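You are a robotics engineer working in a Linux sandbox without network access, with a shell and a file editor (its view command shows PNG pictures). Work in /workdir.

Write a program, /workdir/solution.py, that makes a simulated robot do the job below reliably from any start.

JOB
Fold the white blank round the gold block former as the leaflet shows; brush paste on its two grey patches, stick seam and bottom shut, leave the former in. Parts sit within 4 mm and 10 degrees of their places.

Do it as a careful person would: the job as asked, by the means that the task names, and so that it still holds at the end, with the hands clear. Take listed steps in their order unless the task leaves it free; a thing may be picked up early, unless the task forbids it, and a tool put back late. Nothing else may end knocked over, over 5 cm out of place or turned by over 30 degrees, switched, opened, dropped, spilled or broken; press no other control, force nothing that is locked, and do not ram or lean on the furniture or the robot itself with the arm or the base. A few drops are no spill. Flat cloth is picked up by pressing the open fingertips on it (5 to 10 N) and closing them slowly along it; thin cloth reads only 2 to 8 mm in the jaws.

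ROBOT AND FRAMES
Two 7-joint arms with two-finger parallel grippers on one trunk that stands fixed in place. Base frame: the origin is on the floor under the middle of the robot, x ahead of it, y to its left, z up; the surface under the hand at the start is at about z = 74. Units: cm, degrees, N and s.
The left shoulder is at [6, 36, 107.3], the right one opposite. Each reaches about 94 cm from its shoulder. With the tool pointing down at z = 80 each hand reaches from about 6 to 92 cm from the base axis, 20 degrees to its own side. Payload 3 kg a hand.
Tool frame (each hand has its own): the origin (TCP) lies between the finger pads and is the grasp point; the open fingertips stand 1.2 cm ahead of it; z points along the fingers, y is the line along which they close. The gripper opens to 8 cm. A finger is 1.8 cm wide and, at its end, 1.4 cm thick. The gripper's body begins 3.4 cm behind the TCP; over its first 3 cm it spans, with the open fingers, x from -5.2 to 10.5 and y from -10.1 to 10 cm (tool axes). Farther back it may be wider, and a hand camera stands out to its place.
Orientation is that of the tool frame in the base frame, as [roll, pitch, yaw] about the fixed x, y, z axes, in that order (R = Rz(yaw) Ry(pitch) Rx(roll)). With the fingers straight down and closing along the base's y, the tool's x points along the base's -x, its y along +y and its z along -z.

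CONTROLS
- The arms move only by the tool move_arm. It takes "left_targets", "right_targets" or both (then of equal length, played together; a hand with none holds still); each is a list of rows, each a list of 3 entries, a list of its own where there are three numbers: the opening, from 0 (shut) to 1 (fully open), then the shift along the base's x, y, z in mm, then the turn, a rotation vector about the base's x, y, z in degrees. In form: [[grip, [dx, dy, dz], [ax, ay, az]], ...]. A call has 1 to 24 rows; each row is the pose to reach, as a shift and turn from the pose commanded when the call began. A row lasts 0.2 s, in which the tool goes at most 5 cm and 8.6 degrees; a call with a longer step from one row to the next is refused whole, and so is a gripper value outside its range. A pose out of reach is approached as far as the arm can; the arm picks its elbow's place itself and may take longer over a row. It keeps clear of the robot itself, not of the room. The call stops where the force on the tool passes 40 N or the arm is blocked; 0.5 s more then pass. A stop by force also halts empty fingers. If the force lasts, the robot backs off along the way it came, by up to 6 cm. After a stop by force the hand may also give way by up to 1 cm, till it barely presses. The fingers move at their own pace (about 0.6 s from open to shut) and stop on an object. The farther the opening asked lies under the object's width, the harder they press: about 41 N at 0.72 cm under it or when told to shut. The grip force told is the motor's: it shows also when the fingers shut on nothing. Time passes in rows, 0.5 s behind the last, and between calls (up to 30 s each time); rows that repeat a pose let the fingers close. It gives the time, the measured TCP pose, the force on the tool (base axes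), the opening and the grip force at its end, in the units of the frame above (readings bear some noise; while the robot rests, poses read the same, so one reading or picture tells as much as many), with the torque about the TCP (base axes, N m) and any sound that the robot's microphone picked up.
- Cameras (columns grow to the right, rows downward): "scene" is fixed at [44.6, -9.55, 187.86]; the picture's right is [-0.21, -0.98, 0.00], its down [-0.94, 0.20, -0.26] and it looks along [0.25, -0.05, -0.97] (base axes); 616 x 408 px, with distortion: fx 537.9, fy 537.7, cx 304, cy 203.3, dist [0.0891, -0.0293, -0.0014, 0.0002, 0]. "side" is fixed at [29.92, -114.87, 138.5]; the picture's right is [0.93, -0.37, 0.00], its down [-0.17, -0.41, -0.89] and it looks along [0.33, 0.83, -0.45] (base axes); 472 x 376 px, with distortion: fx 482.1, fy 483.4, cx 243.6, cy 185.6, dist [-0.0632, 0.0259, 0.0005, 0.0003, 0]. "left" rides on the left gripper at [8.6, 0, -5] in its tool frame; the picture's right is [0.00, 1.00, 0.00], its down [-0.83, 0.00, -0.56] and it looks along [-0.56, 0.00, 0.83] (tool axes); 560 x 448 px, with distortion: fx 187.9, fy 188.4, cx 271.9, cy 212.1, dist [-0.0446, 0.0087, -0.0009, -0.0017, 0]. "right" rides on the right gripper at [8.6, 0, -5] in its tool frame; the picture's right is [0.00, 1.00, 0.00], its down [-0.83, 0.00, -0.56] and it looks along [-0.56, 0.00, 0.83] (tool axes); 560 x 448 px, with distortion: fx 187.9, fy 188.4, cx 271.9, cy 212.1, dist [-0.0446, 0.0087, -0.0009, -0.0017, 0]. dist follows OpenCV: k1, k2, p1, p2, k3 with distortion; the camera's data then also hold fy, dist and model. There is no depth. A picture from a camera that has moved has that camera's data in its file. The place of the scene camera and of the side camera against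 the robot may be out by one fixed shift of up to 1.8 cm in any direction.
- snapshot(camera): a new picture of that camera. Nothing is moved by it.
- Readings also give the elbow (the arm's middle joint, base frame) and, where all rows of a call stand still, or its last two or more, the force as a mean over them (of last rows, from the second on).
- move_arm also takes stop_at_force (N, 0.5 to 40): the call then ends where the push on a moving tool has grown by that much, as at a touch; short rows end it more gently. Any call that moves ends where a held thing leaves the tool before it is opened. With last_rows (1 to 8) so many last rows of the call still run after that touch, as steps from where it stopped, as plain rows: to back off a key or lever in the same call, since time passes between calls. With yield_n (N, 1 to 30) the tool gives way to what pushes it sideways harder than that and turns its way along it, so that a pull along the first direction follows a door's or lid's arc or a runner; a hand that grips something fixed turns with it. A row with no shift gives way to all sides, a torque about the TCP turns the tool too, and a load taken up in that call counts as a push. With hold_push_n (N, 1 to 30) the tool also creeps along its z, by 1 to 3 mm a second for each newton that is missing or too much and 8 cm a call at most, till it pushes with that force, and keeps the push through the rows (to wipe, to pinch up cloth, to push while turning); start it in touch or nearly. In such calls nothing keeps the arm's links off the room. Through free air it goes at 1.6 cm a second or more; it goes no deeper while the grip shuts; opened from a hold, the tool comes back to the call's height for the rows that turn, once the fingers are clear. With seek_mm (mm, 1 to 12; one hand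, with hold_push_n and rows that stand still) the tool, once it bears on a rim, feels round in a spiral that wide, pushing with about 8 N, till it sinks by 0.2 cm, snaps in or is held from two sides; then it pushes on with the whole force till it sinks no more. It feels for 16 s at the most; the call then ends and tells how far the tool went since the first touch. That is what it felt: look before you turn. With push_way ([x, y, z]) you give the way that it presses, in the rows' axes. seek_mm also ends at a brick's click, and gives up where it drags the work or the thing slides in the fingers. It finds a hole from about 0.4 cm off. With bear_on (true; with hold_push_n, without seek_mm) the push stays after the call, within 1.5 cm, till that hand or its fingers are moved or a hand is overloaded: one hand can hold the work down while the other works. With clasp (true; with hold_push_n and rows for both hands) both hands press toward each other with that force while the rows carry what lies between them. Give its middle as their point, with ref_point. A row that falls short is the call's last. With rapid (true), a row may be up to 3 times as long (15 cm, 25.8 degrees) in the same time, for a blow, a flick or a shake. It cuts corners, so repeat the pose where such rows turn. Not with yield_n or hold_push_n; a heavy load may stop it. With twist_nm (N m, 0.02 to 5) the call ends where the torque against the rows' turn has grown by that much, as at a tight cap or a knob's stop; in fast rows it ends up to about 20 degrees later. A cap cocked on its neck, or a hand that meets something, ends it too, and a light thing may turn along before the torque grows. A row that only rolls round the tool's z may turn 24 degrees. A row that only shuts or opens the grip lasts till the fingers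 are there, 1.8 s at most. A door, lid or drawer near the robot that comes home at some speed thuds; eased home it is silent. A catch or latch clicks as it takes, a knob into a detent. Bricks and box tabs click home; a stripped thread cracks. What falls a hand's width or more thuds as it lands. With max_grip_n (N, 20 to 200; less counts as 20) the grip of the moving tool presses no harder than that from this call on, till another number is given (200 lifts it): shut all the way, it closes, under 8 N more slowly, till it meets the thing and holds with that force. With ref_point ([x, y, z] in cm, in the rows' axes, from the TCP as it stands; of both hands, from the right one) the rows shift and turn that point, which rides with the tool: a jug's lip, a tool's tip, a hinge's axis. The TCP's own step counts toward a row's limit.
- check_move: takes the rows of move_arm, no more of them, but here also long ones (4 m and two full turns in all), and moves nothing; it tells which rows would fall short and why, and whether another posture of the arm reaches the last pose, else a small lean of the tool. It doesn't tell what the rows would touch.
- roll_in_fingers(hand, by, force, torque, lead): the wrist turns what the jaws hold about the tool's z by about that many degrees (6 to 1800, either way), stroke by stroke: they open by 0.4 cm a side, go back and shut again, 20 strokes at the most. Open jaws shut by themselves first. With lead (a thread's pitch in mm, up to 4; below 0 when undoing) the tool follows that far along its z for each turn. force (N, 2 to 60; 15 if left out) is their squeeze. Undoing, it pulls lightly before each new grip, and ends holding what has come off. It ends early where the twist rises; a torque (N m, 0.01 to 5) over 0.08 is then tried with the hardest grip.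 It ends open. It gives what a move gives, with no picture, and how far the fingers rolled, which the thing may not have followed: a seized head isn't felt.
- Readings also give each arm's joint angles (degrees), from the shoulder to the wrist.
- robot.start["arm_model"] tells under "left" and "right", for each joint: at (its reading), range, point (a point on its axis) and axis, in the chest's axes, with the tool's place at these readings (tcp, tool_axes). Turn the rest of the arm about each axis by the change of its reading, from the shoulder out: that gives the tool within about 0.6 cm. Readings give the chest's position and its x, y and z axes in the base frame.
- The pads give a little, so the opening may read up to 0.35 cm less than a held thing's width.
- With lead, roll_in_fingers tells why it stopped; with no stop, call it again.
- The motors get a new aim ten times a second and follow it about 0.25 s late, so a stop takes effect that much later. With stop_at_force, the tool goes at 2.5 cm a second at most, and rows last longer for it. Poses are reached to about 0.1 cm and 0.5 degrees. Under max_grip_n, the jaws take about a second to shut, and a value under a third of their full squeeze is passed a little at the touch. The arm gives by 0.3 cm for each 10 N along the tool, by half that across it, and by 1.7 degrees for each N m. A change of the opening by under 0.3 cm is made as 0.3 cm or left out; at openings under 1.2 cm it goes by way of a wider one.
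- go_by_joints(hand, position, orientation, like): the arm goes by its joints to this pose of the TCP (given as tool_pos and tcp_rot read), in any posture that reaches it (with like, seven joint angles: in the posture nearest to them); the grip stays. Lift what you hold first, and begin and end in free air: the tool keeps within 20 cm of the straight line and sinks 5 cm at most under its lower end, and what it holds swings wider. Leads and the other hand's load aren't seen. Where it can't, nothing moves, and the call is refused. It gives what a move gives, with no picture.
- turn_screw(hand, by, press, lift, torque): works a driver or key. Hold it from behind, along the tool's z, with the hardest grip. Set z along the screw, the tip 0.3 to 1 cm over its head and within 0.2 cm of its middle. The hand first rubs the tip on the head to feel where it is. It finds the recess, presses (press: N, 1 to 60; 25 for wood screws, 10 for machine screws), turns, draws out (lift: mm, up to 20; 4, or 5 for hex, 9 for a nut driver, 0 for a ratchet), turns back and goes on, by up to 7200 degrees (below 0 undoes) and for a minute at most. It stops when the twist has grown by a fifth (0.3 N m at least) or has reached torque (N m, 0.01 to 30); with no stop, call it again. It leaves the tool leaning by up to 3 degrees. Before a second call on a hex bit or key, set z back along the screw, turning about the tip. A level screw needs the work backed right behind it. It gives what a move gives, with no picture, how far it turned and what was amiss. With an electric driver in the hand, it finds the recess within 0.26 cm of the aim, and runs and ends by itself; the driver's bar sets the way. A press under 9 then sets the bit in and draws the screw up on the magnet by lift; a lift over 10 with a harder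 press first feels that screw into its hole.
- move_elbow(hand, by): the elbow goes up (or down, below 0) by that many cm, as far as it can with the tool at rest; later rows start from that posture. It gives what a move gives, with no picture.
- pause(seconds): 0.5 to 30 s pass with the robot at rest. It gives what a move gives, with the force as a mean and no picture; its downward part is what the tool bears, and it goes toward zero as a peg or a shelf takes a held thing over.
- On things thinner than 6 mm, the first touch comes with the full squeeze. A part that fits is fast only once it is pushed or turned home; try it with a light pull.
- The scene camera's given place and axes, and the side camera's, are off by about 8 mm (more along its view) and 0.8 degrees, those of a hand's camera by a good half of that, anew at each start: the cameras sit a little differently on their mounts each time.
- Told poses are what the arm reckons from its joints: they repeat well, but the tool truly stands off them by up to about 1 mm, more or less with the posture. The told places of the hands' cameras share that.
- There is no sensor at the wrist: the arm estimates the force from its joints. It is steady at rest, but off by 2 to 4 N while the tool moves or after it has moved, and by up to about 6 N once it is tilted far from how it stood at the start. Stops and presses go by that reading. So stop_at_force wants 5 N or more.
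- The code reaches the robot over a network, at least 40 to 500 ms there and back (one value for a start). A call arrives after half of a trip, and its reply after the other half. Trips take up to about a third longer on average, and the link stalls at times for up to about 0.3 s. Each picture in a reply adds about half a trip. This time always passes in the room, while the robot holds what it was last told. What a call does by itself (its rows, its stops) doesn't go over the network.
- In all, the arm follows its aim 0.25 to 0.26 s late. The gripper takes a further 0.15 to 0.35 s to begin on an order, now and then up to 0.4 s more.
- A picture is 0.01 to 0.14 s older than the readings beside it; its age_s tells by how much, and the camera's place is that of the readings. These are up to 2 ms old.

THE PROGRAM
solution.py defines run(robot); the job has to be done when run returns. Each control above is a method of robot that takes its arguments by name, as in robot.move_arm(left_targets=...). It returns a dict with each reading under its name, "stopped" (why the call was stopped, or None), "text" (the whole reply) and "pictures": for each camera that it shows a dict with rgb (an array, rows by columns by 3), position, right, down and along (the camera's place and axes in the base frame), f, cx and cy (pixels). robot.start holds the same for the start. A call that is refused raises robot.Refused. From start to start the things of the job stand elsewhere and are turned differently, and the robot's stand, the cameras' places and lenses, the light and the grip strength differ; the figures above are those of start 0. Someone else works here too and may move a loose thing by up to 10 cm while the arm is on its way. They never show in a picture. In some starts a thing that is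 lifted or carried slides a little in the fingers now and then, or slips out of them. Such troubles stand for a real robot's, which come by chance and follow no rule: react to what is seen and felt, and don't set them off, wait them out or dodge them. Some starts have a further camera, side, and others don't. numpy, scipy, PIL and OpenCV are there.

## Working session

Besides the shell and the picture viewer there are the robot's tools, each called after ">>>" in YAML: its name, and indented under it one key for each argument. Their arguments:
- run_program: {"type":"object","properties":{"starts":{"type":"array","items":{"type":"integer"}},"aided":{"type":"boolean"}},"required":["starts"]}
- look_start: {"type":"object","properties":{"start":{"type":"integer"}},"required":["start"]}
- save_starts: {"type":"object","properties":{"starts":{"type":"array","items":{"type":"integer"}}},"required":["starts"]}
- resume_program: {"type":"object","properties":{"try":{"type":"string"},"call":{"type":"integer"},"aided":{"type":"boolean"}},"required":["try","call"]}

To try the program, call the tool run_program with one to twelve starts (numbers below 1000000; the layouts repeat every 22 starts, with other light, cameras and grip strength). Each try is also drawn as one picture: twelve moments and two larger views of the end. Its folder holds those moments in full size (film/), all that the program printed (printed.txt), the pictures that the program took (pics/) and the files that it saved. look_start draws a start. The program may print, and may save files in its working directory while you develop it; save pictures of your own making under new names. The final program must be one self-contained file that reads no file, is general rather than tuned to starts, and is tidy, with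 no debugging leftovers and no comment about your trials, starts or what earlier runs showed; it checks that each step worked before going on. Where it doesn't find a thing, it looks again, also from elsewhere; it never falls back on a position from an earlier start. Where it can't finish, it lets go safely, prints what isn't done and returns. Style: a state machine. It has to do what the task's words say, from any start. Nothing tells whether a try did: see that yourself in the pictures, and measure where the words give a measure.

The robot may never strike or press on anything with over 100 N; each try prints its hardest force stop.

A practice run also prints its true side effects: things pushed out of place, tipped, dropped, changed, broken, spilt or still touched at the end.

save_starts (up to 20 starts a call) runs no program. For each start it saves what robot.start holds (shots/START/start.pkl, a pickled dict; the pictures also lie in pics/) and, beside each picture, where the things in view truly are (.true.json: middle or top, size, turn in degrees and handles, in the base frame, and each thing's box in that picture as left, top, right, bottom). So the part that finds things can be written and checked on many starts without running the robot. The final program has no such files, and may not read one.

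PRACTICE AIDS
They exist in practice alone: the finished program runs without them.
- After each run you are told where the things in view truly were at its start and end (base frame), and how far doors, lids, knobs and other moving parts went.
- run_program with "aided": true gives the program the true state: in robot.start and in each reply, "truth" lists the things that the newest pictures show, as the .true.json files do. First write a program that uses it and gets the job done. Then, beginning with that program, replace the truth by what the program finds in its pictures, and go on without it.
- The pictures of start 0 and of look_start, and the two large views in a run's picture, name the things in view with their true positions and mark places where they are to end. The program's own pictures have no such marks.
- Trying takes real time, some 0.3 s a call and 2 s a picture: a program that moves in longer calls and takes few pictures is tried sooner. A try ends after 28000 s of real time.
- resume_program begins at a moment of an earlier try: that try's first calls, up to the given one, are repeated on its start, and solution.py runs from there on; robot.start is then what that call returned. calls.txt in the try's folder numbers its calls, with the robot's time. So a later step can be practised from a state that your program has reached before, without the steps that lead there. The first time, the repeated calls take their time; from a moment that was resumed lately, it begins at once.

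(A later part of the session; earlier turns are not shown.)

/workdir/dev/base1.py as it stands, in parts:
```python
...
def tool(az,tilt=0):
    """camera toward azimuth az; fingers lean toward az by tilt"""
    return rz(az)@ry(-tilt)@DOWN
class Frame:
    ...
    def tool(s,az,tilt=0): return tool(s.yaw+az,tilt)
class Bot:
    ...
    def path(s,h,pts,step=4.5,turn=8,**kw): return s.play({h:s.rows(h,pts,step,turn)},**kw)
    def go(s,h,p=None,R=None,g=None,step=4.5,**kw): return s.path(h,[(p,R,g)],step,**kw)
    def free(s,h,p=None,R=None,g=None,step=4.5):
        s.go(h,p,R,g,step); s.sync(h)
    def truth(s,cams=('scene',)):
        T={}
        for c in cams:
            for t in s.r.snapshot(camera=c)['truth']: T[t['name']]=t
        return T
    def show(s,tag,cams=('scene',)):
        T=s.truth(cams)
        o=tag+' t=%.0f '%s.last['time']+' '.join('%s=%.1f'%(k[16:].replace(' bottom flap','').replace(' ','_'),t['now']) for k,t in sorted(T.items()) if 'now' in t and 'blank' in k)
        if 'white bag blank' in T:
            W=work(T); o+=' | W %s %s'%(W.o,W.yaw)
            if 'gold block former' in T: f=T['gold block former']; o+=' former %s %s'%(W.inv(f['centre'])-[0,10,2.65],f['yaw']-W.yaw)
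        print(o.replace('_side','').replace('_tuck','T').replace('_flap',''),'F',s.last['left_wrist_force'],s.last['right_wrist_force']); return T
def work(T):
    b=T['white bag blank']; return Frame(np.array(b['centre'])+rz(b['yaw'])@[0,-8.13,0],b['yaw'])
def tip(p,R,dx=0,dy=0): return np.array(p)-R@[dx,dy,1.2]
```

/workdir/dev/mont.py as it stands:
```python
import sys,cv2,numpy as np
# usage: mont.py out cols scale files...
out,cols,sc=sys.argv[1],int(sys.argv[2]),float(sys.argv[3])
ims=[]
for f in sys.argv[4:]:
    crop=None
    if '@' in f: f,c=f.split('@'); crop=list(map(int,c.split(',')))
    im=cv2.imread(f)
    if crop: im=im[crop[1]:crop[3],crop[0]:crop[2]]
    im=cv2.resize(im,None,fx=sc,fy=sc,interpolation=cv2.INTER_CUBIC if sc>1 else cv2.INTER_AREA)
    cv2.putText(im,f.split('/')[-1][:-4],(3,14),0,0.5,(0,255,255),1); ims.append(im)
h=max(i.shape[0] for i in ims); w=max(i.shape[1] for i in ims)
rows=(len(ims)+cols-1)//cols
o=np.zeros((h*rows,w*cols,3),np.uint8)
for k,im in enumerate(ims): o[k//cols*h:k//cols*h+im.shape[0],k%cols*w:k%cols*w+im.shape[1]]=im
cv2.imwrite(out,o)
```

>>> run_program:
  starts: [7]
  aided: true

```text
start 7: the program ran to its end; ended at 91 s after 40 calls; force stops 0; side effects: none; picture: runs/008_start7/film.png
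truly, at the start (base frame, cm): white bag blank middle [64.8, -5.6, 74.0], turned -100.0 degrees; gold block former middle [61.9, 23.2, 76.6], turned -103.0 degrees; white bag blank front middle [62.1, -20.8, 75.4], turned to 8.1 degrees (shut 90.0, open 0.0); paste pot brush middle [85.4, -28.5, 80.8], turned -87.0 degrees; white bag blank right side middle [63.6, -13.3, 74.2], turned to 3.6 degrees (shut 90.0, open 0.0); white bag blank left tuck middle [57.1, 3.5, 75.2], turned to 24.0 degrees (shut 90.0, open 0.0); white bag blank inner bottom flap middle [52.6, -19.0, 76.0], turned to 21.5 degrees (shut 90.0, open 0.0); white bag blank seam flap middle [67.3, 5.7, 75.9], turned to 22.0 degrees (shut 90.0, open 0.0); white bag blank right tuck middle [54.4, -11.6, 74.8], turned to 24.0 degrees (shut 90.0, open 0.0); paste pot middle [85.4, -28.5, 77.1], turned -87.0 degrees; white bag blank outer bottom flap middle [55.1, -3.9, 74.9], turned to 25.5 degrees (shut 90.0, open 0.0); white bag blank left side middle [66.3, 1.9, 74.6], turned to 11.0 degrees (shut 90.0, open 0.0); press board middle [65.8, 49.2, 74.8], turned -90.0 degrees; blue banded bundle middle [79.5, 41.2, 75.1], turned -90.0 degrees; leaflet middle [97.9, 1.7, 87.3], turned -104.0 degrees
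truly, at the end (base frame, cm): white bag blank middle [64.9, -6.8, 74.0], turned -98.0 degrees; gold block former middle [67.0, -7.4, 76.7], turned -98.0 degrees; white bag blank outer bottom flap middle [55.4, -5.4, 75.3], turned to 41.7 degrees (shut 90.0, open 0.0); white bag blank left tuck middle [56.7, 0.6, 76.6], turned to 24.0 degrees (shut 90.0, open 0.0); white bag blank right tuck middle [54.6, -13.1, 74.8], turned to 24.0 degrees (shut 90.0, open 0.0); white bag blank seam flap middle [66.5, 0.9, 79.8], turned to 54.5 degrees (shut 90.0, open 0.0); white bag blank left side middle [66.0, -0.2, 76.2], turned to 52.9 degrees (shut 90.0, open 0.0); white bag blank inner bottom flap middle [53.1, -20.6, 76.0], turned to 21.5 degrees (shut 90.0, open 0.0); white bag blank right side middle [63.9, -14.6, 74.2], turned to 3.6 degrees (shut 90.0, open 0.0); white bag blank front middle [62.7, -22.1, 75.4], turned to 8.1 degrees (shut 90.0, open 0.0); leaflet middle [97.9, 1.7, 87.3], turned -104.0 degrees; blue banded bundle middle [79.5, 41.2, 75.1], turned -90.0 degrees; wing nut middle [89.6, 38.9, 76.0], turned 0.0 degrees; press board middle [65.8, 49.2, 74.8], turned -90.0 degrees; red banded bundle middle [79.5, 49.2, 75.1], turned -90.0 degrees; paste pot middle [85.4, -28.5, 77.1], turned -87.0 degrees
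truly, parts that move: white bag blank front turns from 90 (shut) to 0 (open) degrees: 8.1 at the start, 8.1 to 8.1 on the way, 8.1 at the end; white bag blank right side turns from 90 (shut) to 0 (open) degrees: 3.6 at the start, 3.6 to 3.6 on the way, 3.6 at the end; white bag blank left tuck turns from 90 (shut) to 0 (open) degrees: 24 at the start, 24 to 24 on the way, 24 at the end; white bag blank inner bottom flap turns from 90 (shut) to 0 (open) degrees: 21.5 at the start, 21.5 to 21.5 on the way, 21.5 at the end; white bag blank seam flap turns from 90 (shut) to 0 (open) degrees: 22 at the start, 22 to 97 on the way, 54.5 at the end; white bag blank right tuck turns from 90 (shut) to 0 (open) degrees: 24 at the start, 24 to 24 on the way, 24 at the end; white bag blank outer bottom flap turns from 90 (shut) to 0 (open) degrees: 25.5 at the start, 25.5 to 86.1 on the way, 41.7 at the end; white bag blank left side turns from 90 (shut) to 0 (open) degrees: 11 at the start, 11 to 93.3 on the way, 52.9 at the end
up t=25 front=8.1 inner=21.5 left=85.6 leftT=24.0 outer=25.5 right=3.6 rightT=24.0 seam=28.8 | W [56.79 -4.19 74.  ] -100.0 former [0.01 0.37 0.05] 0.0 F [0.9, 1.2, 2.1] [0.1, -0.3, 0.2]
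flat t=27 front=8.1 inner=21.5 left=93.3 leftT=24.0 outer=25.5 right=3.6 rightT=24.0 seam=77.1 | W [56.77 -4.93 74.  ] -99.0 former [0.26 0.3  0.05] 0.0 F [2.5, 1.8, 3.2] [-0.1, -0.3, 0.1]
released t=30 front=8.1 inner=21.5 left=46.7 leftT=24.0 outer=25.5 right=3.6 rightT=24.0 seam=36.7 | W [56.67 -4.93 74.  ] -99.0 former [0.25 0.4  0.05] 0.0 F [0.4, -0.2, 4.2] [0.0, -0.2, 0.4]
flat2 t=34 front=8.1 inner=21.5 left=93.3 leftT=24.0 outer=25.5 right=3.6 rightT=24.0 seam=78.6 | W [56.55 -5.67 74.  ] -98.0 former [0.19 0.38 0.05] 0.0 F [2.3, 1.4, 3.8] [0.1, -0.1, 0.2]
released after 10 s t=48 front=8.1 inner=21.5 left=52.9 leftT=24.0 outer=25.5 right=3.6 rightT=24.0 seam=44.8 | W [56.55 -5.67 74.  ] -98.0 former [0.19 0.38 0.05] 0.0 F [0.8, -0.9, 2.4] [-0.2, 0.0, 0.4]
pressed t=52 front=8.1 inner=21.5 left=84.4 leftT=24.0 outer=25.5 right=3.6 rightT=24.0 seam=96.9 | W [56.55 -5.67 74.  ] -98.0 former [0.19 0.38 0.05] 0.0 F [-1.1, -0.6, 7.7] [0.1, 0.0, 0.4]
released after press t=59 front=8.1 inner=21.5 left=53.0 leftT=24.0 outer=25.5 right=3.6 rightT=24.0 seam=54.5 | W [56.55 -5.67 74.  ] -98.0 former [0.19 0.38 0.05] 0.0 F [-0.6, 0.5, 2.7] [-0.2, -0.1, 0.4]
later t=59 front=8.1 inner=21.5 left=53.0 leftT=24.0 outer=25.5 right=3.6 rightT=24.0 seam=54.5 | W [56.55 -5.67 74.  ] -98.0 former [0.19 0.38 0.05] 0.0 F [-0.6, 0.5, 2.7] [-0.2, -0.1, 0.4]
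outer t=89 front=8.1 inner=21.5 left=52.9 leftT=24.0 outer=86.1 right=3.6 rightT=24.0 seam=54.5 | W [56.85 -5.67 74.  ] -98.0 former [0.3  0.29 0.05] 0.0 F [-0.5, -1.6, 2.5] [-1.0, 0.8, -0.2]
outer released t=90 front=8.1 inner=21.5 left=52.9 leftT=24.0 outer=41.7 right=3.6 rightT=24.0 seam=54.5 | W [56.85 -5.67 74.  ] -98.0 former [0.3  0.29 0.05] 0.0 F [-0.5, -1.5, 2.5] [0.2, 1.1, 1.1]
```

```bash
cd /workdir; R=$(ls -d runs/*|tail -1); head -4 $R/printed.txt | cut -c1-200
```

```text
up t=25 front=8.1 inner=21.5 left=85.6 leftT=24.0 outer=25.5 right=3.6 rightT=24.0 seam=28.8 | W [56.79 -4.19 74.  ] -100.0 former [0.01 0.37 0.05] 0.0 F [0.9, 1.2, 2.1] [0.1, -0.3, 0.2]
flat t=27 front=8.1 inner=21.5 left=93.3 leftT=24.0 outer=25.5 right=3.6 rightT=24.0 seam=77.1 | W [56.77 -4.93 74.  ] -99.0 former [0.26 0.3  0.05] 0.0 F [2.5, 1.8, 3.2] [-0.1, -0.3, 0.1]
released t=30 front=8.1 inner=21.5 left=46.7 leftT=24.0 outer=25.5 right=3.6 rightT=24.0 seam=36.7 | W [56.67 -4.93 74.  ] -99.0 former [0.25 0.4  0.05] 0.0 F [0.4, -0.2, 4.2] [0.0, -0.2, 0.4]
flat2 t=34 front=8.1 inner=21.5 left=93.3 leftT=24.0 outer=25.5 right=3.6 rightT=24.0 seam=78.6 | W [56.55 -5.67 74.  ] -98.0 former [0.19 0.38 0.05] 0.0 F [2.3, 1.4, 3.8] [0.1, -0.1, 0.2]
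```

```bash
cd /workdir; cat dev/base1.py > solution.py; cat >> solution.py <<'EOF'
def run(robot):
    b=Bot(robot); T={t['name']:t for t in robot.start['truth']}
    W=work(T); f=T['gold block former']; F=Frame(f['centre'],f['yaw']); pot=np.array([63.9,-36.9,74])
    b.go('left',F(0,0,12),F.tool(-90),3.6)
    b.go('left',F(0,0,2.0),step=2)
    b.go('left',g=0); b.path('left',[(None,)]*3)
    b.go('left',F(0,0,9),step=2); b.go('left',[50,35,86],tool(180))
    for k in range(1):
        G=Frame([57,8,74],-90)
        b.go('right',W(0,8,6),W.tool(-90),5)
        b.go('right',W(0,8,1.5),step=2)
        b.path('right',[(None,)]*4,hold_push_n=10); z=b.p['right'][2]-74
        b.path('right',[(G(0,0,z),G.tool(-90))],step=.5,turn=2,hold_push_n=10)
        b.free('right',G(0,0,7)); W=work(b.show('dragged',('right',)))
    b.free('right',pot+[0,0,20],tool(180),4)
    b.go('left',W(0,10.45,12),W.tool(-90))
    b.go('left',W(0,10.45,5.5),step=2)
    b.go('left',W(0,10.45,4.7),step=.3); b.go('left',g=3.6); b.go('left',W(0,10.4,14),step=2)
    b.go('left',W(-2,8,12),W.tool(0,35),8)
    b.show('placed',('left',))
    b.go('right',pot+[0,0,10.0],step=2); b.go('right',g=0); b.path('right',[(None,)]*3)
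    b.go('right',pot+[0,0,18.0],step=1)
    b.go('right',W(19.0,2.6,13))
    b.go('right',W(19.0,2.6,8.8+1.75),step=.5)
    T=b.show('touch',('right',)); print(T.get('paste pot brush')['foot_top_z'])
    b.go('right',W(19.0,14.6,8.8+1.75),step=.6)
    b.go('right',W(19.0,14.6,15),step=1)
    T=b.show('up',('left',))
    b.go('right',W(-1.2,-3.2,16),step=3)
    b.go('right',W(-1.2,-3.2,8.8+1.8),step=2)
    b.go('right',W(-1.2,-2.8,8.8+0.9),step=.3)
    T=b.show('touch',('right','left'))
    b.go('right',W(1.2,-2.8,8.8+0.9),step=.3)
    b.go('right',W(1.2,-3.2,16),step=1)
    b.go('right',pot+[0,0,18.0])
    T=b.show('up',('left',))
    b.go('right',pot+[0,0,10.0],step=1); b.go('right',g=4); b.go('right',pot+[0,0,20.0],step=2)
    b.show('returned',('right',))
EOF
```

```text
(no output)
```

>>> run_program:
  starts: [11]
  aided: true

```text
start 11: the program crashed; ended at 72 s after 35 calls; force stops 2, the hardest at 60 N; side effects: gum brush is still touched; picture: runs/009_start11/film.png
truly, at the start (base frame, cm): white bag blank middle [74.3, -5.7, 74.0], turned -79.0 degrees; gold block former middle [65.6, 22.0, 76.6], turned 167.0 degrees; paste pot brush middle [63.9, -36.9, 80.8], turned -103.0 degrees; white bag blank inner bottom flap middle [67.9, -22.7, 76.0], turned to 21.5 degrees (shut 90.0, open 0.0); press board middle [65.8, 49.2, 74.8], turned -90.0 degrees; white bag blank right tuck middle [66.8, -15.1, 74.8], turned to 24.0 degrees (shut 90.0, open 0.0); blue banded bundle middle [79.5, 41.2, 75.1], turned -90.0 degrees; paste pot middle [63.9, -36.9, 77.1], turned -103.0 degrees; white bag blank outer bottom flap middle [64.7, -7.6, 74.9], turned to 25.5 degrees (shut 90.0, open 0.0); white bag blank seam flap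 middle [72.6, 5.7, 75.9], turned to 22.0 degrees (shut 90.0, open 0.0); white bag blank left tuck middle [63.8, -0.1, 75.2], turned to 24.0 degrees (shut 90.0, open 0.0); red banded bundle middle [79.5, 49.2, 75.1], turned -90.0 degrees; white bag blank left side middle [73.0, 1.8, 74.6], turned to 11.0 degrees (shut 90.0, open 0.0); wing nut middle [89.6, 38.9, 76.0], turned 0.0 degrees; white bag blank front middle [77.4, -20.9, 75.4], turned to 8.0 degrees (shut 90.0, open 0.0); white bag blank right side middle [76.0, -13.4, 74.2], turned to 3.5 degrees (shut 90.0, open 0.0)
truly, at the end (base frame, cm): white bag blank middle [59.0, 6.5, 74.0], turned -92.0 degrees; gold block former middle [61.2, 6.4, 76.7], turned -93.0 degrees; paste pot brush middle [52.7, 0.3, 82.7], turned -123.0 degrees; white bag blank right tuck middle [49.5, -0.8, 74.8], turned to 24.0 degrees (shut 90.0, open 0.0); white bag blank left side middle [59.5, 14.3, 74.3], turned to 5.1 degrees (shut 90.0, open 0.0); white bag blank right side middle [58.9, -1.3, 74.2], turned to 2.4 degrees (shut 90.0, open 0.0); white bag blank inner bottom flap middle [48.8, -8.5, 75.8], turned to 21.5 degrees (shut 90.0, open 0.0); white bag blank seam flap middle [60.0, 18.2, 75.2], turned to 22.0 degrees (shut 90.0, open 0.0); white bag blank outer bottom flap middle [49.2, 6.9, 74.9], turned to 25.5 degrees (shut 90.0, open 0.0); white bag blank left tuck middle [50.1, 14.6, 74.9], turned to 24.0 degrees (shut 90.0, open 0.0); white bag blank front middle [58.5, -9.0, 75.2], turned to 7.7 degrees (shut 90.0, open 0.0); blue banded bundle middle [79.5, 41.2, 75.1], turned -90.0 degrees; paste pot middle [63.9, -36.9, 77.1], turned -103.0 degrees; press board middle [65.8, 49.2, 74.8], turned -90.0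 degrees; leaflet middle [97.8, -7.5, 87.3], turned -98.0 degrees; wing nut middle [89.6, 38.9, 76.0], turned 0.0 degrees
truly, parts that move: white bag blank inner bottom flap turns from 90 (shut) to 0 (open) degrees: 21.5 at the start, 21.5 to 21.5 on the way, 21.5 at the end; white bag blank right tuck turns from 90 (shut) to 0 (open) degrees: 24 at the start, 24 to 24 on the way, 24 at the end; white bag blank outer bottom flap turns from 90 (shut) to 0 (open) degrees: 25.5 at the start, 25.5 to 25.5 on the way, 25.5 at the end; white bag blank seam flap turns from 90 (shut) to 0 (open) degrees: 22 at the start, 22 to 22 on the way, 22 at the end; white bag blank left tuck turns from 90 (shut) to 0 (open) degrees: 24 at the start, 24 to 24 on the way, 24 at the end; white bag blank left side turns from 90 (shut) to 0 (open) degrees: 11 at the start, -0 to 11 on the way, 5.1 at the end; white bag blank front turns from 90 (shut) to 0 (open) degrees: 8 at the start, 7.7 to 8.9 on the way, 7.7 at the end; white bag blank right side turns from 90 (shut) to 0 (open) degrees: 3.5 at the start, 1.7 to 3.8 on the way, 2.4 at the end
  off right [-0.32  0.1  -0.75] 0.6
dragged t=30 front=8.9 inner=21.5 left=5.1 leftT=24.0 outer=25.5 right=3.8 rightT=24.0 seam=22.0 | W [51.13  3.81 74.  ] -83.0 former [-31.11  -7.42   7.35] -7.0 F [-0.1, 0.0, -3.6] [-1.0, -0.5, -0.7]
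placed t=45 front=8.9 inner=21.5 left=5.1 leftT=24.0 outer=25.5 right=3.8 rightT=24.0 seam=22.0 | W [51.13  3.81 74.  ] -83.0 former [-0.03  0.35  0.05] 0.0 F [0.6, -1.0, 0.1] [-0.5, -1.6, 0.3]
touch t=56 front=8.1 inner=21.5 left=5.1 leftT=24.0 outer=25.5 right=1.8 rightT=24.0 seam=22.0 | W [51.13  3.81 74.  ] -83.0 former [-0.03  0.35  0.05] 0.0 F [0.8, -1.1, 0.1] [-1.9, -1.4, 0.2]
[75.7, 87.0]
up t=63 front=7.7 inner=21.5 left=5.1 leftT=24.0 outer=25.5 right=1.8 rightT=24.0 seam=22.0 | W [51.13  3.81 74.  ] -83.0 former [-0.03  0.35  0.05] 0.0 F [0.5, -0.6, 0.0] [-1.6, -1.2, -2.5]
  off right [ 11.47 -10.87  -0.53] 7.7
  STOP stopped in row 6 (left hand): the force on the tool passed its limit a
  off right [ 8.52 -8.19  3.29] 7.7
  STOP stopped in row 5 (left hand): the force on the tool passed its limit a
  off right [ 1.32 -1.61  0.3 ] 8.8
Traceback (most recent call last):
  File "solution.py", line 103, in run
    b.go('right',W(-1.2,-2.8,8.8+0.9),step=.3)
    ~~~~^^^^^^^^^^^^^^^^^^^^^^^^^^^^^^^^^^^^^^
  File "solution.py", line 55, in go
    def go(s,h,p=None,R=None,g=None,step=4.5,**kw): return s.path(h,[(p,R,g)],step,**kw)
                                                           ~~~~~~^^^^^^^^^^^^^^^^^^^^^^^
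  File "solution.py", line 54, in path
    def path(s,h,pts,step=4.5,turn=8,**kw): return s.play({h:s.rows(h,pts,step,turn)},**kw)
                                                   ~~~~~~^^^^^^^^^^^^^^^^^^^^^^^^^^^^^^^^^^
  File "solution.py", line 44, in play
    s.last=s.r.move_arm(**a,**kw); i+=m
           ~~~~~~~~~~~~^^^^^^^^^^
Refused: row 1 steps farther than a row can; nothing moved
```

```bash
cd /workdir; R=$(ls -d runs/*|tail -1); tail -1 $R/calls.txt; P=$R/pics; python3 dev/mont.py pics/a.png 3 1.2 $(ls $P/*.png | grep -v 000_ | tail -n 6 | sed 's/$/@80,0,480,300/')
```

```text
34 71.6 s move_arm
```

View /workdir/pics/a.png

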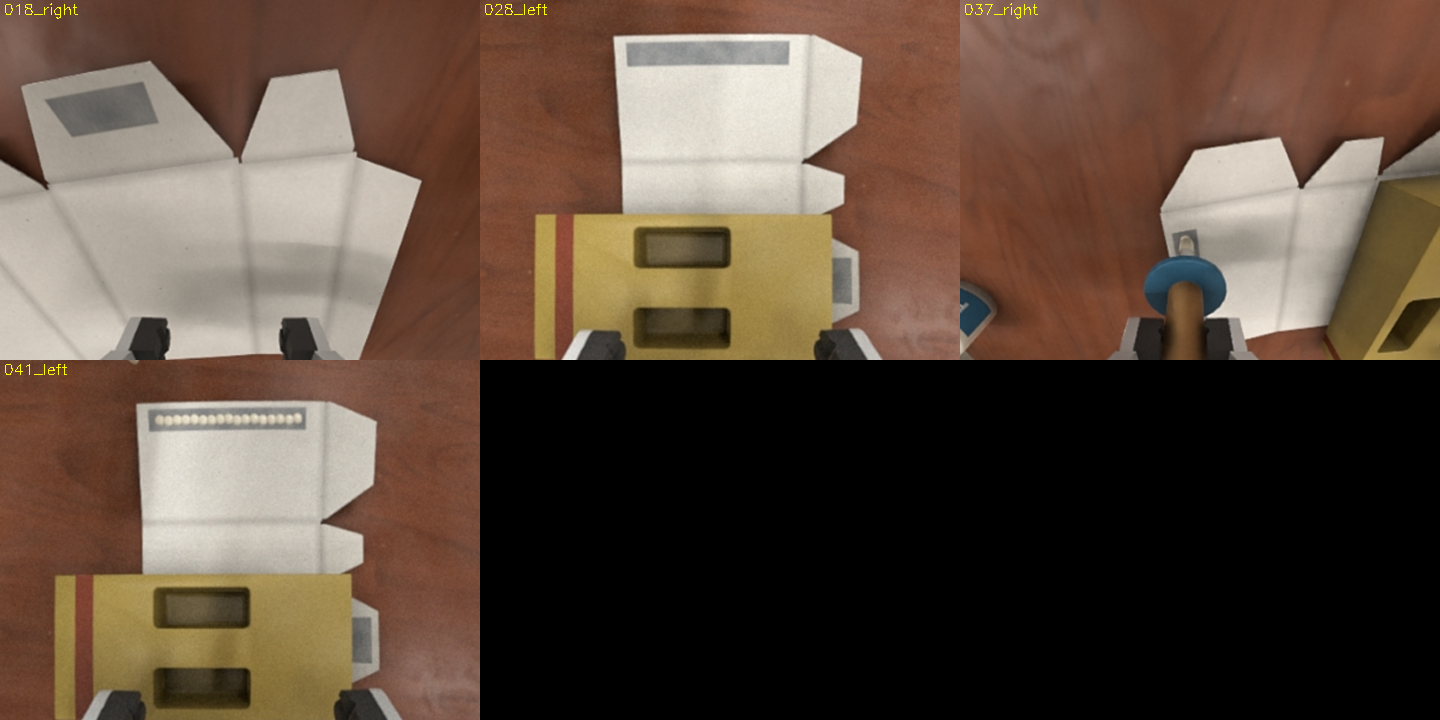

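```bash
cd /workdir; cat dev/base1.py > solution.py; cat >> solution.py <<'EOF'
def run(robot):
    b=Bot(robot); T={t['name']:t for t in robot.start['truth']}
    W=work(T)
    b.go('left',[50,40,100])
    def drag(W,at,az,g,d,a,force,step,turn):
        c=W(*at,0); G=Frame(c+W.R@[d[0],d[1],0],W.yaw+a)
        b.go('right',W(*at,1.6),W.tool(az),g,step=3)
        b.path('right',[(None,)]*5,hold_push_n=force); z=b.p['right'][2]-74; f0=b.last['right_wrist_force']
        b.path('right',[(G(0,0,z),G.tool(az))],step=step,turn=turn,hold_push_n=force); f1=b.last['right_wrist_force']
        b.free('right',b.p['right']+[0,0,7]); W2=work(b.truth(('right',)))
        print(at,g,d,a,force,step,turn,'got',W.R.T@(W2(*at,0)-c),W2.yaw-W.yaw,round(z,2),f0,f1); return W2
    b.go('right',W(0,8,6),W.tool(0),8)
    W=drag(W,(0,8),0,8,(0,-10),0,20,.5,5)
    W=drag(W,(0,8),0,8,(10,0),0,20,.5,5)
    W=drag(W,(0,8),0,0,(-10,0),0,20,.5,5)
    W=drag(W,(0,8),0,8,(0,10),0,20,1,5)
    W=drag(W,(0,8),0,8,(0,-10),0,14,.3,5)
    W=drag(W,(0,8),0,8,(0,0),-30,20,.5,2)
    W=drag(W,(0,8),0,8,(8,0),30,20,.5,2)
    b.go('right',W(0,14,8),W.tool(90),8)
    W=drag(W,(0,14),90,6,(0,0),30,20,.5,2)
    W=drag(W,(0,14),90,6,(0,0),-30,20,.5,4)
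    W=drag(W,(0,14),90,6,(-8,0),-30,20,.5,2)
EOF
```

```text
(no output)
```

>>> run_program:
  starts: [11]
  aided: true

```text
start 11: the program ran to its end; ended at 88 s after 53 calls; force stops 4, the hardest at 40 N; side effects: none; picture: runs/010_start11/film.png
truly, at the start (base frame, cm): white bag blank middle [74.3, -5.7, 74.0], turned -79.0 degrees; gold block former middle [65.6, 22.0, 76.6], turned 167.0 degrees; paste pot brush middle [63.9, -36.9, 80.8], turned -103.0 degrees; white bag blank inner bottom flap middle [67.9, -22.7, 76.0], turned to 21.5 degrees (shut 90.0, open 0.0); press board middle [65.8, 49.2, 74.8], turned -90.0 degrees; white bag blank right tuck middle [66.8, -15.1, 74.8], turned to 24.0 degrees (shut 90.0, open 0.0); blue banded bundle middle [79.5, 41.2, 75.1], turned -90.0 degrees; paste pot middle [63.9, -36.9, 77.1], turned -103.0 degrees; white bag blank outer bottom flap middle [64.7, -7.6, 74.9], turned to 25.5 degrees (shut 90.0, open 0.0); white bag blank seam flap middle [72.6, 5.7, 75.9], turned to 22.0 degrees (shut 90.0, open 0.0); white bag blank left tuck middle [63.8, -0.1, 75.2], turned to 24.0 degrees (shut 90.0, open 0.0); red banded bundle middle [79.5, 49.2, 75.1], turned -90.0 degrees; white bag blank left side middle [73.0, 1.8, 74.6], turned to 11.0 degrees (shut 90.0, open 0.0); wing nut middle [89.6, 38.9, 76.0], turned 0.0 degrees; white bag blank front middle [77.4, -20.9, 75.4], turned to 8.0 degrees (shut 90.0, open 0.0); white bag blank right side middle [76.0, -13.4, 74.2], turned to 3.5 degrees (shut 90.0, open 0.0)
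truly, at the end (base frame, cm): white bag blank middle [68.8, -1.9, 74.0], turned -101.0 degrees; gold block former middle [65.6, 22.1, 76.6], turned 167.0 degrees; white bag blank left side middle [70.4, 5.7, 74.5], turned to 9.8 degrees (shut 90.0, open 0.0); white bag blank right side middle [67.5, -9.6, 74.2], turned to 3.9 degrees (shut 90.0, open 0.0); white bag blank seam flap middle [71.4, 9.4, 75.8], turned to 24.5 degrees (shut 90.0, open 0.0); white bag blank outer bottom flap middle [59.2, -0.1, 74.9], turned to 25.5 degrees (shut 90.0, open 0.0); white bag blank left tuck middle [61.1, 7.3, 75.1], turned to 24.0 degrees (shut 90.0, open 0.0); white bag blank front middle [66.1, -17.1, 75.6], turned to 9.5 degrees (shut 90.0, open 0.0); white bag blank right tuck middle [58.4, -7.8, 74.8], turned to 24.0 degrees (shut 90.0, open 0.0); leaflet middle [97.8, -7.5, 87.3], turned -98.0 degrees; white bag blank inner bottom flap middle [56.5, -15.2, 76.2], turned to 21.5 degrees (shut 90.0, open 0.0); press board middle [65.8, 49.2, 74.8], turned -90.0 degrees; paste pot brush middle [64.1, -39.0, 80.8], turned -104.0 degrees; blue banded bundle middle [79.5, 41.2, 75.1], turned -90.0 degrees; paste pot middle [64.1, -39.1, 77.1], turned -104.0 degrees; red banded bundle middle [79.5, 49.2, 75.1], turned -90.0 degrees
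truly, parts that move: white bag blank inner bottom flap turns from 90 (shut) to 0 (open) degrees: 21.5 at the start, 21.5 to 21.5 on the way, 21.5 at the end; white bag blank right tuck turns from 90 (shut) to 0 (open) degrees: 24 at the start, 24 to 24 on the way, 24 at the end; white bag blank outer bottom flap turns from 90 (shut) to 0 (open) degrees: 25.5 at the start, 25.5 to 25.5 on the way, 25.5 at the end; white bag blank seam flap turns from 90 (shut) to 0 (open) degrees: 22 at the start, 22 to 24.5 on the way, 24.5 at the end; white bag blank left tuck turns from 90 (shut) to 0 (open) degrees: 24 at the start, 24 to 24 on the way, 24 at the end; white bag blank left side turns from 90 (shut) to 0 (open) degrees: 11 at the start, 9.1 to 11.9 on the way, 9.8 at the end; white bag blank front turns from 90 (shut) to 0 (open) degrees: 8 at the start, 8 to 16.8 on the way, 9.5 at the end; white bag blank right side turns from 90 (shut) to 0 (open) degrees: 3.5 at the start, 3.3 to 13.9 on the way, 3.9 at the end
  off right [-0.68 -0.19 -1.32] 0.2
(0, 8) 8 (0, -10) 0 20 0.5 5 got [-0.03 -8.55  0.  ] 1.0 1.27 [-10.0, -3.8, 21.1] [8.7, 0.0, 20.7]
  off right [-0.24  1.71  0.02] 0.2
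  STOP stopped in row 19 (right hand): the force on the tool passed its limit
(0, 8) 8 (10, 0) 0 20 0.5 5 got [7.92 0.26 0.  ] -1.0 1.28 [-5.3, -3.3, 19.8] [-0.7, 0.3, -0.5]
  off right [-0.52  0.22 -1.14] 0.7
(0, 8) 0 (-10, 0) 0 20 0.5 5 got [-9.41  0.3   0.  ] 2.0 1.27 [-7.5, -4.6, 21.9] [0.5, -8.9, 20.2]
  off right [-0.08 -0.11 -1.23] 0.0
(0, 8) 8 (0, 10) 0 20 1 5 got [-0.11  7.11  0.  ] -1.0 1.28 [-9.7, -6.6, 21.4] [-9.4, -4.7, 17.7]
  off right [4.21 0.86 0.01] 0.3
  STOP stopped in row 13 (right hand): the force on the tool passed its limit
(0, 8) 8 (0, -10) 0 14 0.3 5 got [-0.05 -2.65  0.  ] 0.0 1.29 [-4.4, -2.7, 13.1] [-0.3, -1.0, 0.9]
  off right [ 0.32 -0.   -0.01] 1.5
  off right [-0.46 -0.02 -1.33] 1.5
(0, 8) 8 (0, 0) -30 20 0.5 2 got [-0.96  0.41  0.  ] -9.0 1.27 [-6.6, -4.8, 19.3] [0.3, -5.8, 21.0]
  STOP stopped in row 17 (right hand): the force on the tool passed its limit
(0, 8) 8 (8, 0) 30 20 0.5 2 got [7.18 0.34 0.  ] 23.0 1.26 [-7.1, -5.8, 20.9] [-3.4, -0.4, 2.1]
  off right [-0.38 -0.28 -1.32] 0.9
(0, 14) 6 (0, 0) 30 20 0.5 2 got [-0.04 -0.98  0.  ] 0.0 1.28 [-9.2, -5.3, 20.1] [0.2, 0.3, 18.2]
  off right [-0.51 -0.18 -1.5 ] 1.1
(0, 14) 6 (0, 0) -30 20 0.5 4 got [-0.3  -0.29  0.  ] -16.0 1.26 [-8.7, -5.1, 19.8] [1.5, 2.0, 20.6]
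  off right [ 0.74 -1.92  0.07] 7.0
  STOP stopped in row 14 (right hand): the force on the tool passed its limit
(0, 14) 6 (-8, 0) -30 20 0.5 2 got [-5.34  0.01  0.  ] -21.0 1.24 [-8.7, -4.8, 19.5] [-1.8, -1.9, 1.8]
```

```bash
cd /workdir; cat dev/base1.py > solution.py; cat >> solution.py <<'EOF'
def run(robot):
    b=Bot(robot); T={t['name']:t for t in robot.start['truth']}
    W=work(T)
    b.go('left',[50,40,100])
    def drag(W,at,az,g,d,a,depth,step,turn,tilt=0):
        c=W(*at,0); G=Frame(c+[d[0],d[1],0],W.yaw+a); R=W.tool(az,tilt); R1=G.tool(az,tilt); dx=-.9 if tilt else 0
        b.go('right',tip(W(*at,.5),R,dx),R,g,step=3)
        b.go('right',tip(W(*at,.1-depth),R,dx),step=.2);f0=b.last['right_wrist_force']; z=b.last['right_tool_pos'][2]-b.p['right'][2]
        b.path('right',[(tip(G(0,0,.1-depth),R1,dx),R1)],step=step,turn=turn); f1=b.last['right_wrist_force']
        b.free('right',b.p['right']+[0,0,7]); W2=work(b.truth(('right',)))
        print(at,g,d,a,depth,step,turn,tilt,'got',(W2(*at,0)-c)[:2],W2.yaw-W.yaw,round(z,2),f0[2],f1[2]); return W2
    b.go('right',W(0,8,6),W.tool(-90),0)
    W=drag(W,(0,8),-90,0,(-8,0),0,.15,.5,5)
    W=drag(W,(0,8),-90,0,(-8,0),0,.15,.5,5,20)
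    W=drag(W,(0,8),-90,0,(8,0),0,.25,.5,5,20)
    W=drag(W,(0,8),-90,4,(-8,0),0,.25,.25,5)
    W=drag(W,(0,14),-90,6,(0,0),30,.15,.5,2)
    W=drag(W,(0,14),-90,6,(0,0),-30,.25,.5,1)
    W=drag(W,(0,14),-90,6,(0,0),30,.25,.5,2,20)
EOF
```

```text
(no output)
```

>>> run_program:
  starts: [11,21]
  aided: true

```text
start 11: the program ran to its end; ended at 66 s after 39 calls; force stops 0; side effects: none; picture: runs/011_start11/film.png
truly, at the start (base frame, cm): white bag blank middle [74.3, -5.7, 74.0], turned -79.0 degrees; gold block former middle [65.6, 22.0, 76.6], turned 167.0 degrees; paste pot brush middle [63.9, -36.9, 80.8], turned -103.0 degrees; white bag blank inner bottom flap middle [67.9, -22.7, 76.0], turned to 21.5 degrees (shut 90.0, open 0.0); press board middle [65.8, 49.2, 74.8], turned -90.0 degrees; white bag blank right tuck middle [66.8, -15.1, 74.8], turned to 24.0 degrees (shut 90.0, open 0.0); blue banded bundle middle [79.5, 41.2, 75.1], turned -90.0 degrees; paste pot middle [63.9, -36.9, 77.1], turned -103.0 degrees; white bag blank outer bottom flap middle [64.7, -7.6, 74.9], turned to 25.5 degrees (shut 90.0, open 0.0); white bag blank seam flap middle [72.6, 5.7, 75.9], turned to 22.0 degrees (shut 90.0, open 0.0); white bag blank left tuck middle [63.8, -0.1, 75.2], turned to 24.0 degrees (shut 90.0, open 0.0); red banded bundle middle [79.5, 49.2, 75.1], turned -90.0 degrees; white bag blank left side middle [73.0, 1.8, 74.6], turned to 11.0 degrees (shut 90.0, open 0.0); wing nut middle [89.6, 38.9, 76.0], turned 0.0 degrees; white bag blank front middle [77.4, -20.9, 75.4], turned to 8.0 degrees (shut 90.0, open 0.0); white bag blank right side middle [76.0, -13.4, 74.2], turned to 3.5 degrees (shut 90.0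, open 0.0)
truly, at the end (base frame, cm): white bag blank middle [60.9, -5.0, 74.0], turned -78.0 degrees; gold block former middle [65.6, 22.0, 76.6], turned 167.0 degrees; white bag blank left side middle [59.4, 2.6, 74.6], turned to 11.3 degrees (shut 90.0, open 0.0); white bag blank right side middle [62.7, -12.6, 74.2], turned to 3.8 degrees (shut 90.0, open 0.0); white bag blank seam flap middle [58.9, 6.4, 75.9], turned to 22.0 degrees (shut 90.0, open 0.0); white bag blank outer bottom flap middle [51.3, -7.1, 74.9], turned to 25.5 degrees (shut 90.0, open 0.0); white bag blank front middle [64.3, -20.0, 75.5], turned to 8.9 degrees (shut 90.0, open 0.0); white bag blank left tuck middle [50.3, 0.4, 75.2], turned to 24.0 degrees (shut 90.0, open 0.0); white bag blank right tuck middle [53.6, -14.5, 74.8], turned to 24.0 degrees (shut 90.0, open 0.0); white bag blank inner bottom flap middle [54.8, -22.0, 76.2], turned to 21.5 degrees (shut 90.0, open 0.0); leaflet middle [97.8, -7.5, 87.3], turned -98.0 degrees; press board middle [65.8, 49.2, 74.8], turned -90.0 degrees; paste pot brush middle [63.9, -36.9, 80.8], turned -103.0 degrees; paste pot middle [63.9, -36.9, 77.1], turned -103.0 degrees; blue banded bundle middle [79.5, 41.2, 75.1], turned -90.0 degrees; red banded bundle middle [79.5, 49.2, 75.1], turned -90.0 degrees
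truly, parts that move: white bag blank inner bottom flap turns from 90 (shut) to 0 (open) degrees: 21.5 at the start, 21.5 to 21.5 on the way, 21.5 at the end; white bag blank right tuck turns from 90 (shut) to 0 (open) degrees: 24 at the start, 24 to 24 on the way, 24 at the end; white bag blank outer bottom flap turns from 90 (shut) to 0 (open) degrees: 25.5 at the start, 25.5 to 25.5 on the way, 25.5 at the end; white bag blank seam flap turns from 90 (shut) to 0 (open) degrees: 22 at the start, 22 to 22 on the way, 22 at the end; white bag blank left tuck turns from 90 (shut) to 0 (open) degrees: 24 at the start, 24 to 24 on the way, 24 at the end; white bag blank left side turns from 90 (shut) to 0 (open) degrees: 11 at the start, 11 to 11.3 on the way, 11.3 at the end; white bag blank front turns from 90 (shut) to 0 (open) degrees: 8 at the start, 8 to 8.9 on the way, 8.9 at the end; white bag blank right side turns from 90 (shut) to 0 (open) degrees: 3.5 at the start, 3.5 to 4 on the way, 3.8 at the end
(0, 8) 0 (-8, 0) 0 0.15 0.5 5 0 got [-3.9  0.2] 2.0 0.13 2.2 0.4
(0, 8) 0 (-8, 0) 0 0.15 0.5 5 20 got [-6.6   0.09] 3.0 0.14 1.9 3.1
(0, 8) 0 (8, 0) 0 0.25 0.5 5 20 got [2.5 0. ] -1.0 0.22 2.5 0.8
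(0, 8) 4 (-8, 0) 0 0.25 0.25 5 0 got [-5.5 -0. ] 1.0 0.24 4.9 3.8
(0, 14) 6 (0, 0) 30 0.15 0.5 2 0 got [ 0.04 -0.11] 5.0 0.15 3.2 2.4
(0, 14) 6 (0, 0) -30 0.25 0.5 1 0 got [0.   0.12] -11.0 0.24 3.1 3.6
(0, 14) 6 (0, 0) 30 0.25 0.5 2 20 got [0.16 0.  ] 2.0 0.22 3.1 1.8

start 21: the program ran to its end; ended at 68 s after 39 calls; force stops 0; side effects: none; picture: runs/011_start21/film.png
truly, at the start (base frame, cm): white bag blank middle [78.9, -11.8, 74.0], turned -90.0 degrees; gold block former middle [60.7, 4.5, 76.6], turned 103.0 degrees; paste pot brush middle [74.2, -39.3, 80.8], turned -71.0 degrees; white bag blank inner bottom flap middle [69.3, -27.2, 76.0], turned to 21.5 degrees (shut 90.0, open 0.0); white bag blank right tuck middle [69.7, -19.5, 74.8], turned to 24.0 degrees (shut 90.0, open 0.0); paste pot middle [74.2, -39.3, 77.1], turned -71.0 degrees; white bag blank left tuck middle [69.7, -4.2, 75.2], turned to 24.0 degrees (shut 90.0, open 0.0); white bag blank outer bottom flap middle [69.1, -11.8, 74.9], turned to 25.5 degrees (shut 90.0, open 0.0); white bag blank front middle [79.1, -27.2, 75.4], turned to 8.1 degrees (shut 90.0, open 0.0); white bag blank seam flap middle [79.3, -0.2, 75.9], turned to 22.0 degrees (shut 90.0, open 0.0); white bag blank right side middle [79.1, -19.6, 74.2], turned to 3.6 degrees (shut 90.0, open 0.0); white bag blank left side middle [79.0, -4.1, 74.6], turned to 11.0 degrees (shut 90.0, open 0.0); press board middle [65.8, 44.2, 74.8], turned -90.0 degrees
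truly, at the end (base frame, cm): white bag blank middle [67.2, -13.5, 74.0], turned -91.0 degrees; gold block former middle [60.6, 4.7, 76.6], turned 103.0 degrees; white bag blank left side middle [67.5, -5.8, 74.7], turned to 13.2 degrees (shut 90.0, open 0.0); white bag blank right side middle [67.2, -21.3, 74.2], turned to 3.8 degrees (shut 90.0, open 0.0); white bag blank seam flap middle [68.0, -2.1, 76.2], turned to 24.6 degrees (shut 90.0, open 0.0); white bag blank outer bottom flap middle [57.4, -13.3, 74.9], turned to 25.5 degrees (shut 90.0, open 0.0); white bag blank front middle [67.0, -28.9, 75.5], turned to 8.8 degrees (shut 90.0, open 0.0); white bag blank left tuck middle [58.2, -5.8, 75.3], turned to 24.0 degrees (shut 90.0, open 0.0); white bag blank right tuck middle [57.9, -21.0, 74.8], turned to 24.0 degrees (shut 90.0, open 0.0); white bag blank inner bottom flap middle [57.3, -28.6, 76.2], turned to 21.5 degrees (shut 90.0, open 0.0); paste pot brush middle [74.2, -39.3, 80.8], turned -71.0 degrees; paste pot middle [74.2, -39.3, 77.1], turned -71.0 degrees; press board middle [65.8, 44.2, 74.8], turned -90.0 degrees; leaflet middle [102.6, -3.2, 87.3], turned -87.0 degrees; blue banded bundle middle [79.5, 36.2, 75.1], turned -90.0 degrees; red banded bundle middle [79.5, 44.2, 75.1], turned -90.0 degrees
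truly, parts that move: white bag blank inner bottom flap turns from 90 (shut) to 0 (open) degrees: 21.5 at the start, 21.5 to 21.5 on the way, 21.5 at the end; white bag blank right tuck turns from 90 (shut) to 0 (open) degrees: 24 at the start, 24 to 24 on the way, 24 at the end; white bag blank left tuck turns from 90 (shut) to 0 (open) degrees: 24 at the start, 24 to 24 on the way, 24 at the end; white bag blank outer bottom flap turns from 90 (shut) to 0 (open) degrees: 25.5 at the start, 25.5 to 25.5 on the way, 25.5 at the end; white bag blank front turns from 90 (shut) to 0 (open) degrees: 8.1 at the start, 8.1 to 8.8 on the way, 8.8 at the end; white bag blank seam flap turns from 90 (shut) to 0 (open) degrees: 22 at the start, 22 to 28.5 on the way, 24.6 at the end; white bag blank right side turns from 90 (shut) to 0 (open) degrees: 3.6 at the start, 3.6 to 3.9 on the way, 3.8 at the end; white bag blank left side turns from 90 (shut) to 0 (open) degrees: 11 at the start, 11 to 14.4 on the way, 13.2 at the end
(0, 8) 0 (-8, 0) 0 0.15 0.5 5 0 got [-4.9  0.1] 1.0 0.18 2.8 5.4
(0, 8) 0 (-8, 0) 0 0.15 0.5 5 20 got [-3.4 -0.5] -1.0 0.05 1.7 3.5
  off right [-3.11 -0.02  0.15] 0.2
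  TEXT ['right hand out of reach, approached as far as the arm can: row 11 (row 11: the arm is stretched; short by 0.6 cm and 0.0 degrees)']
(0, 8) 0 (8, 0) 0 0.25 0.5 5 20 got [ 2.6 -0.1] 0.0 0.15 3.4 5.6
(0, 8) 4 (-8, 0) 0 0.25 0.25 5 0 got [-5.6  -0.79] -4.0 0.27 4.6 5.4
(0, 14) 6 (0, 0) 30 0.15 0.5 2 0 got [-0.19  0.  ] 1.0 0.04 2.9 2.6
(0, 14) 6 (0, 0) -30 0.25 0.5 1 0 got [-0.21 -0.  ] -1.0 0.25 5.9 7.0
(0, 14) 6 (0, 0) 30 0.25 0.5 2 20 got [ 0.01 -0.09] 3.0 0.16 2.7 3.5
```

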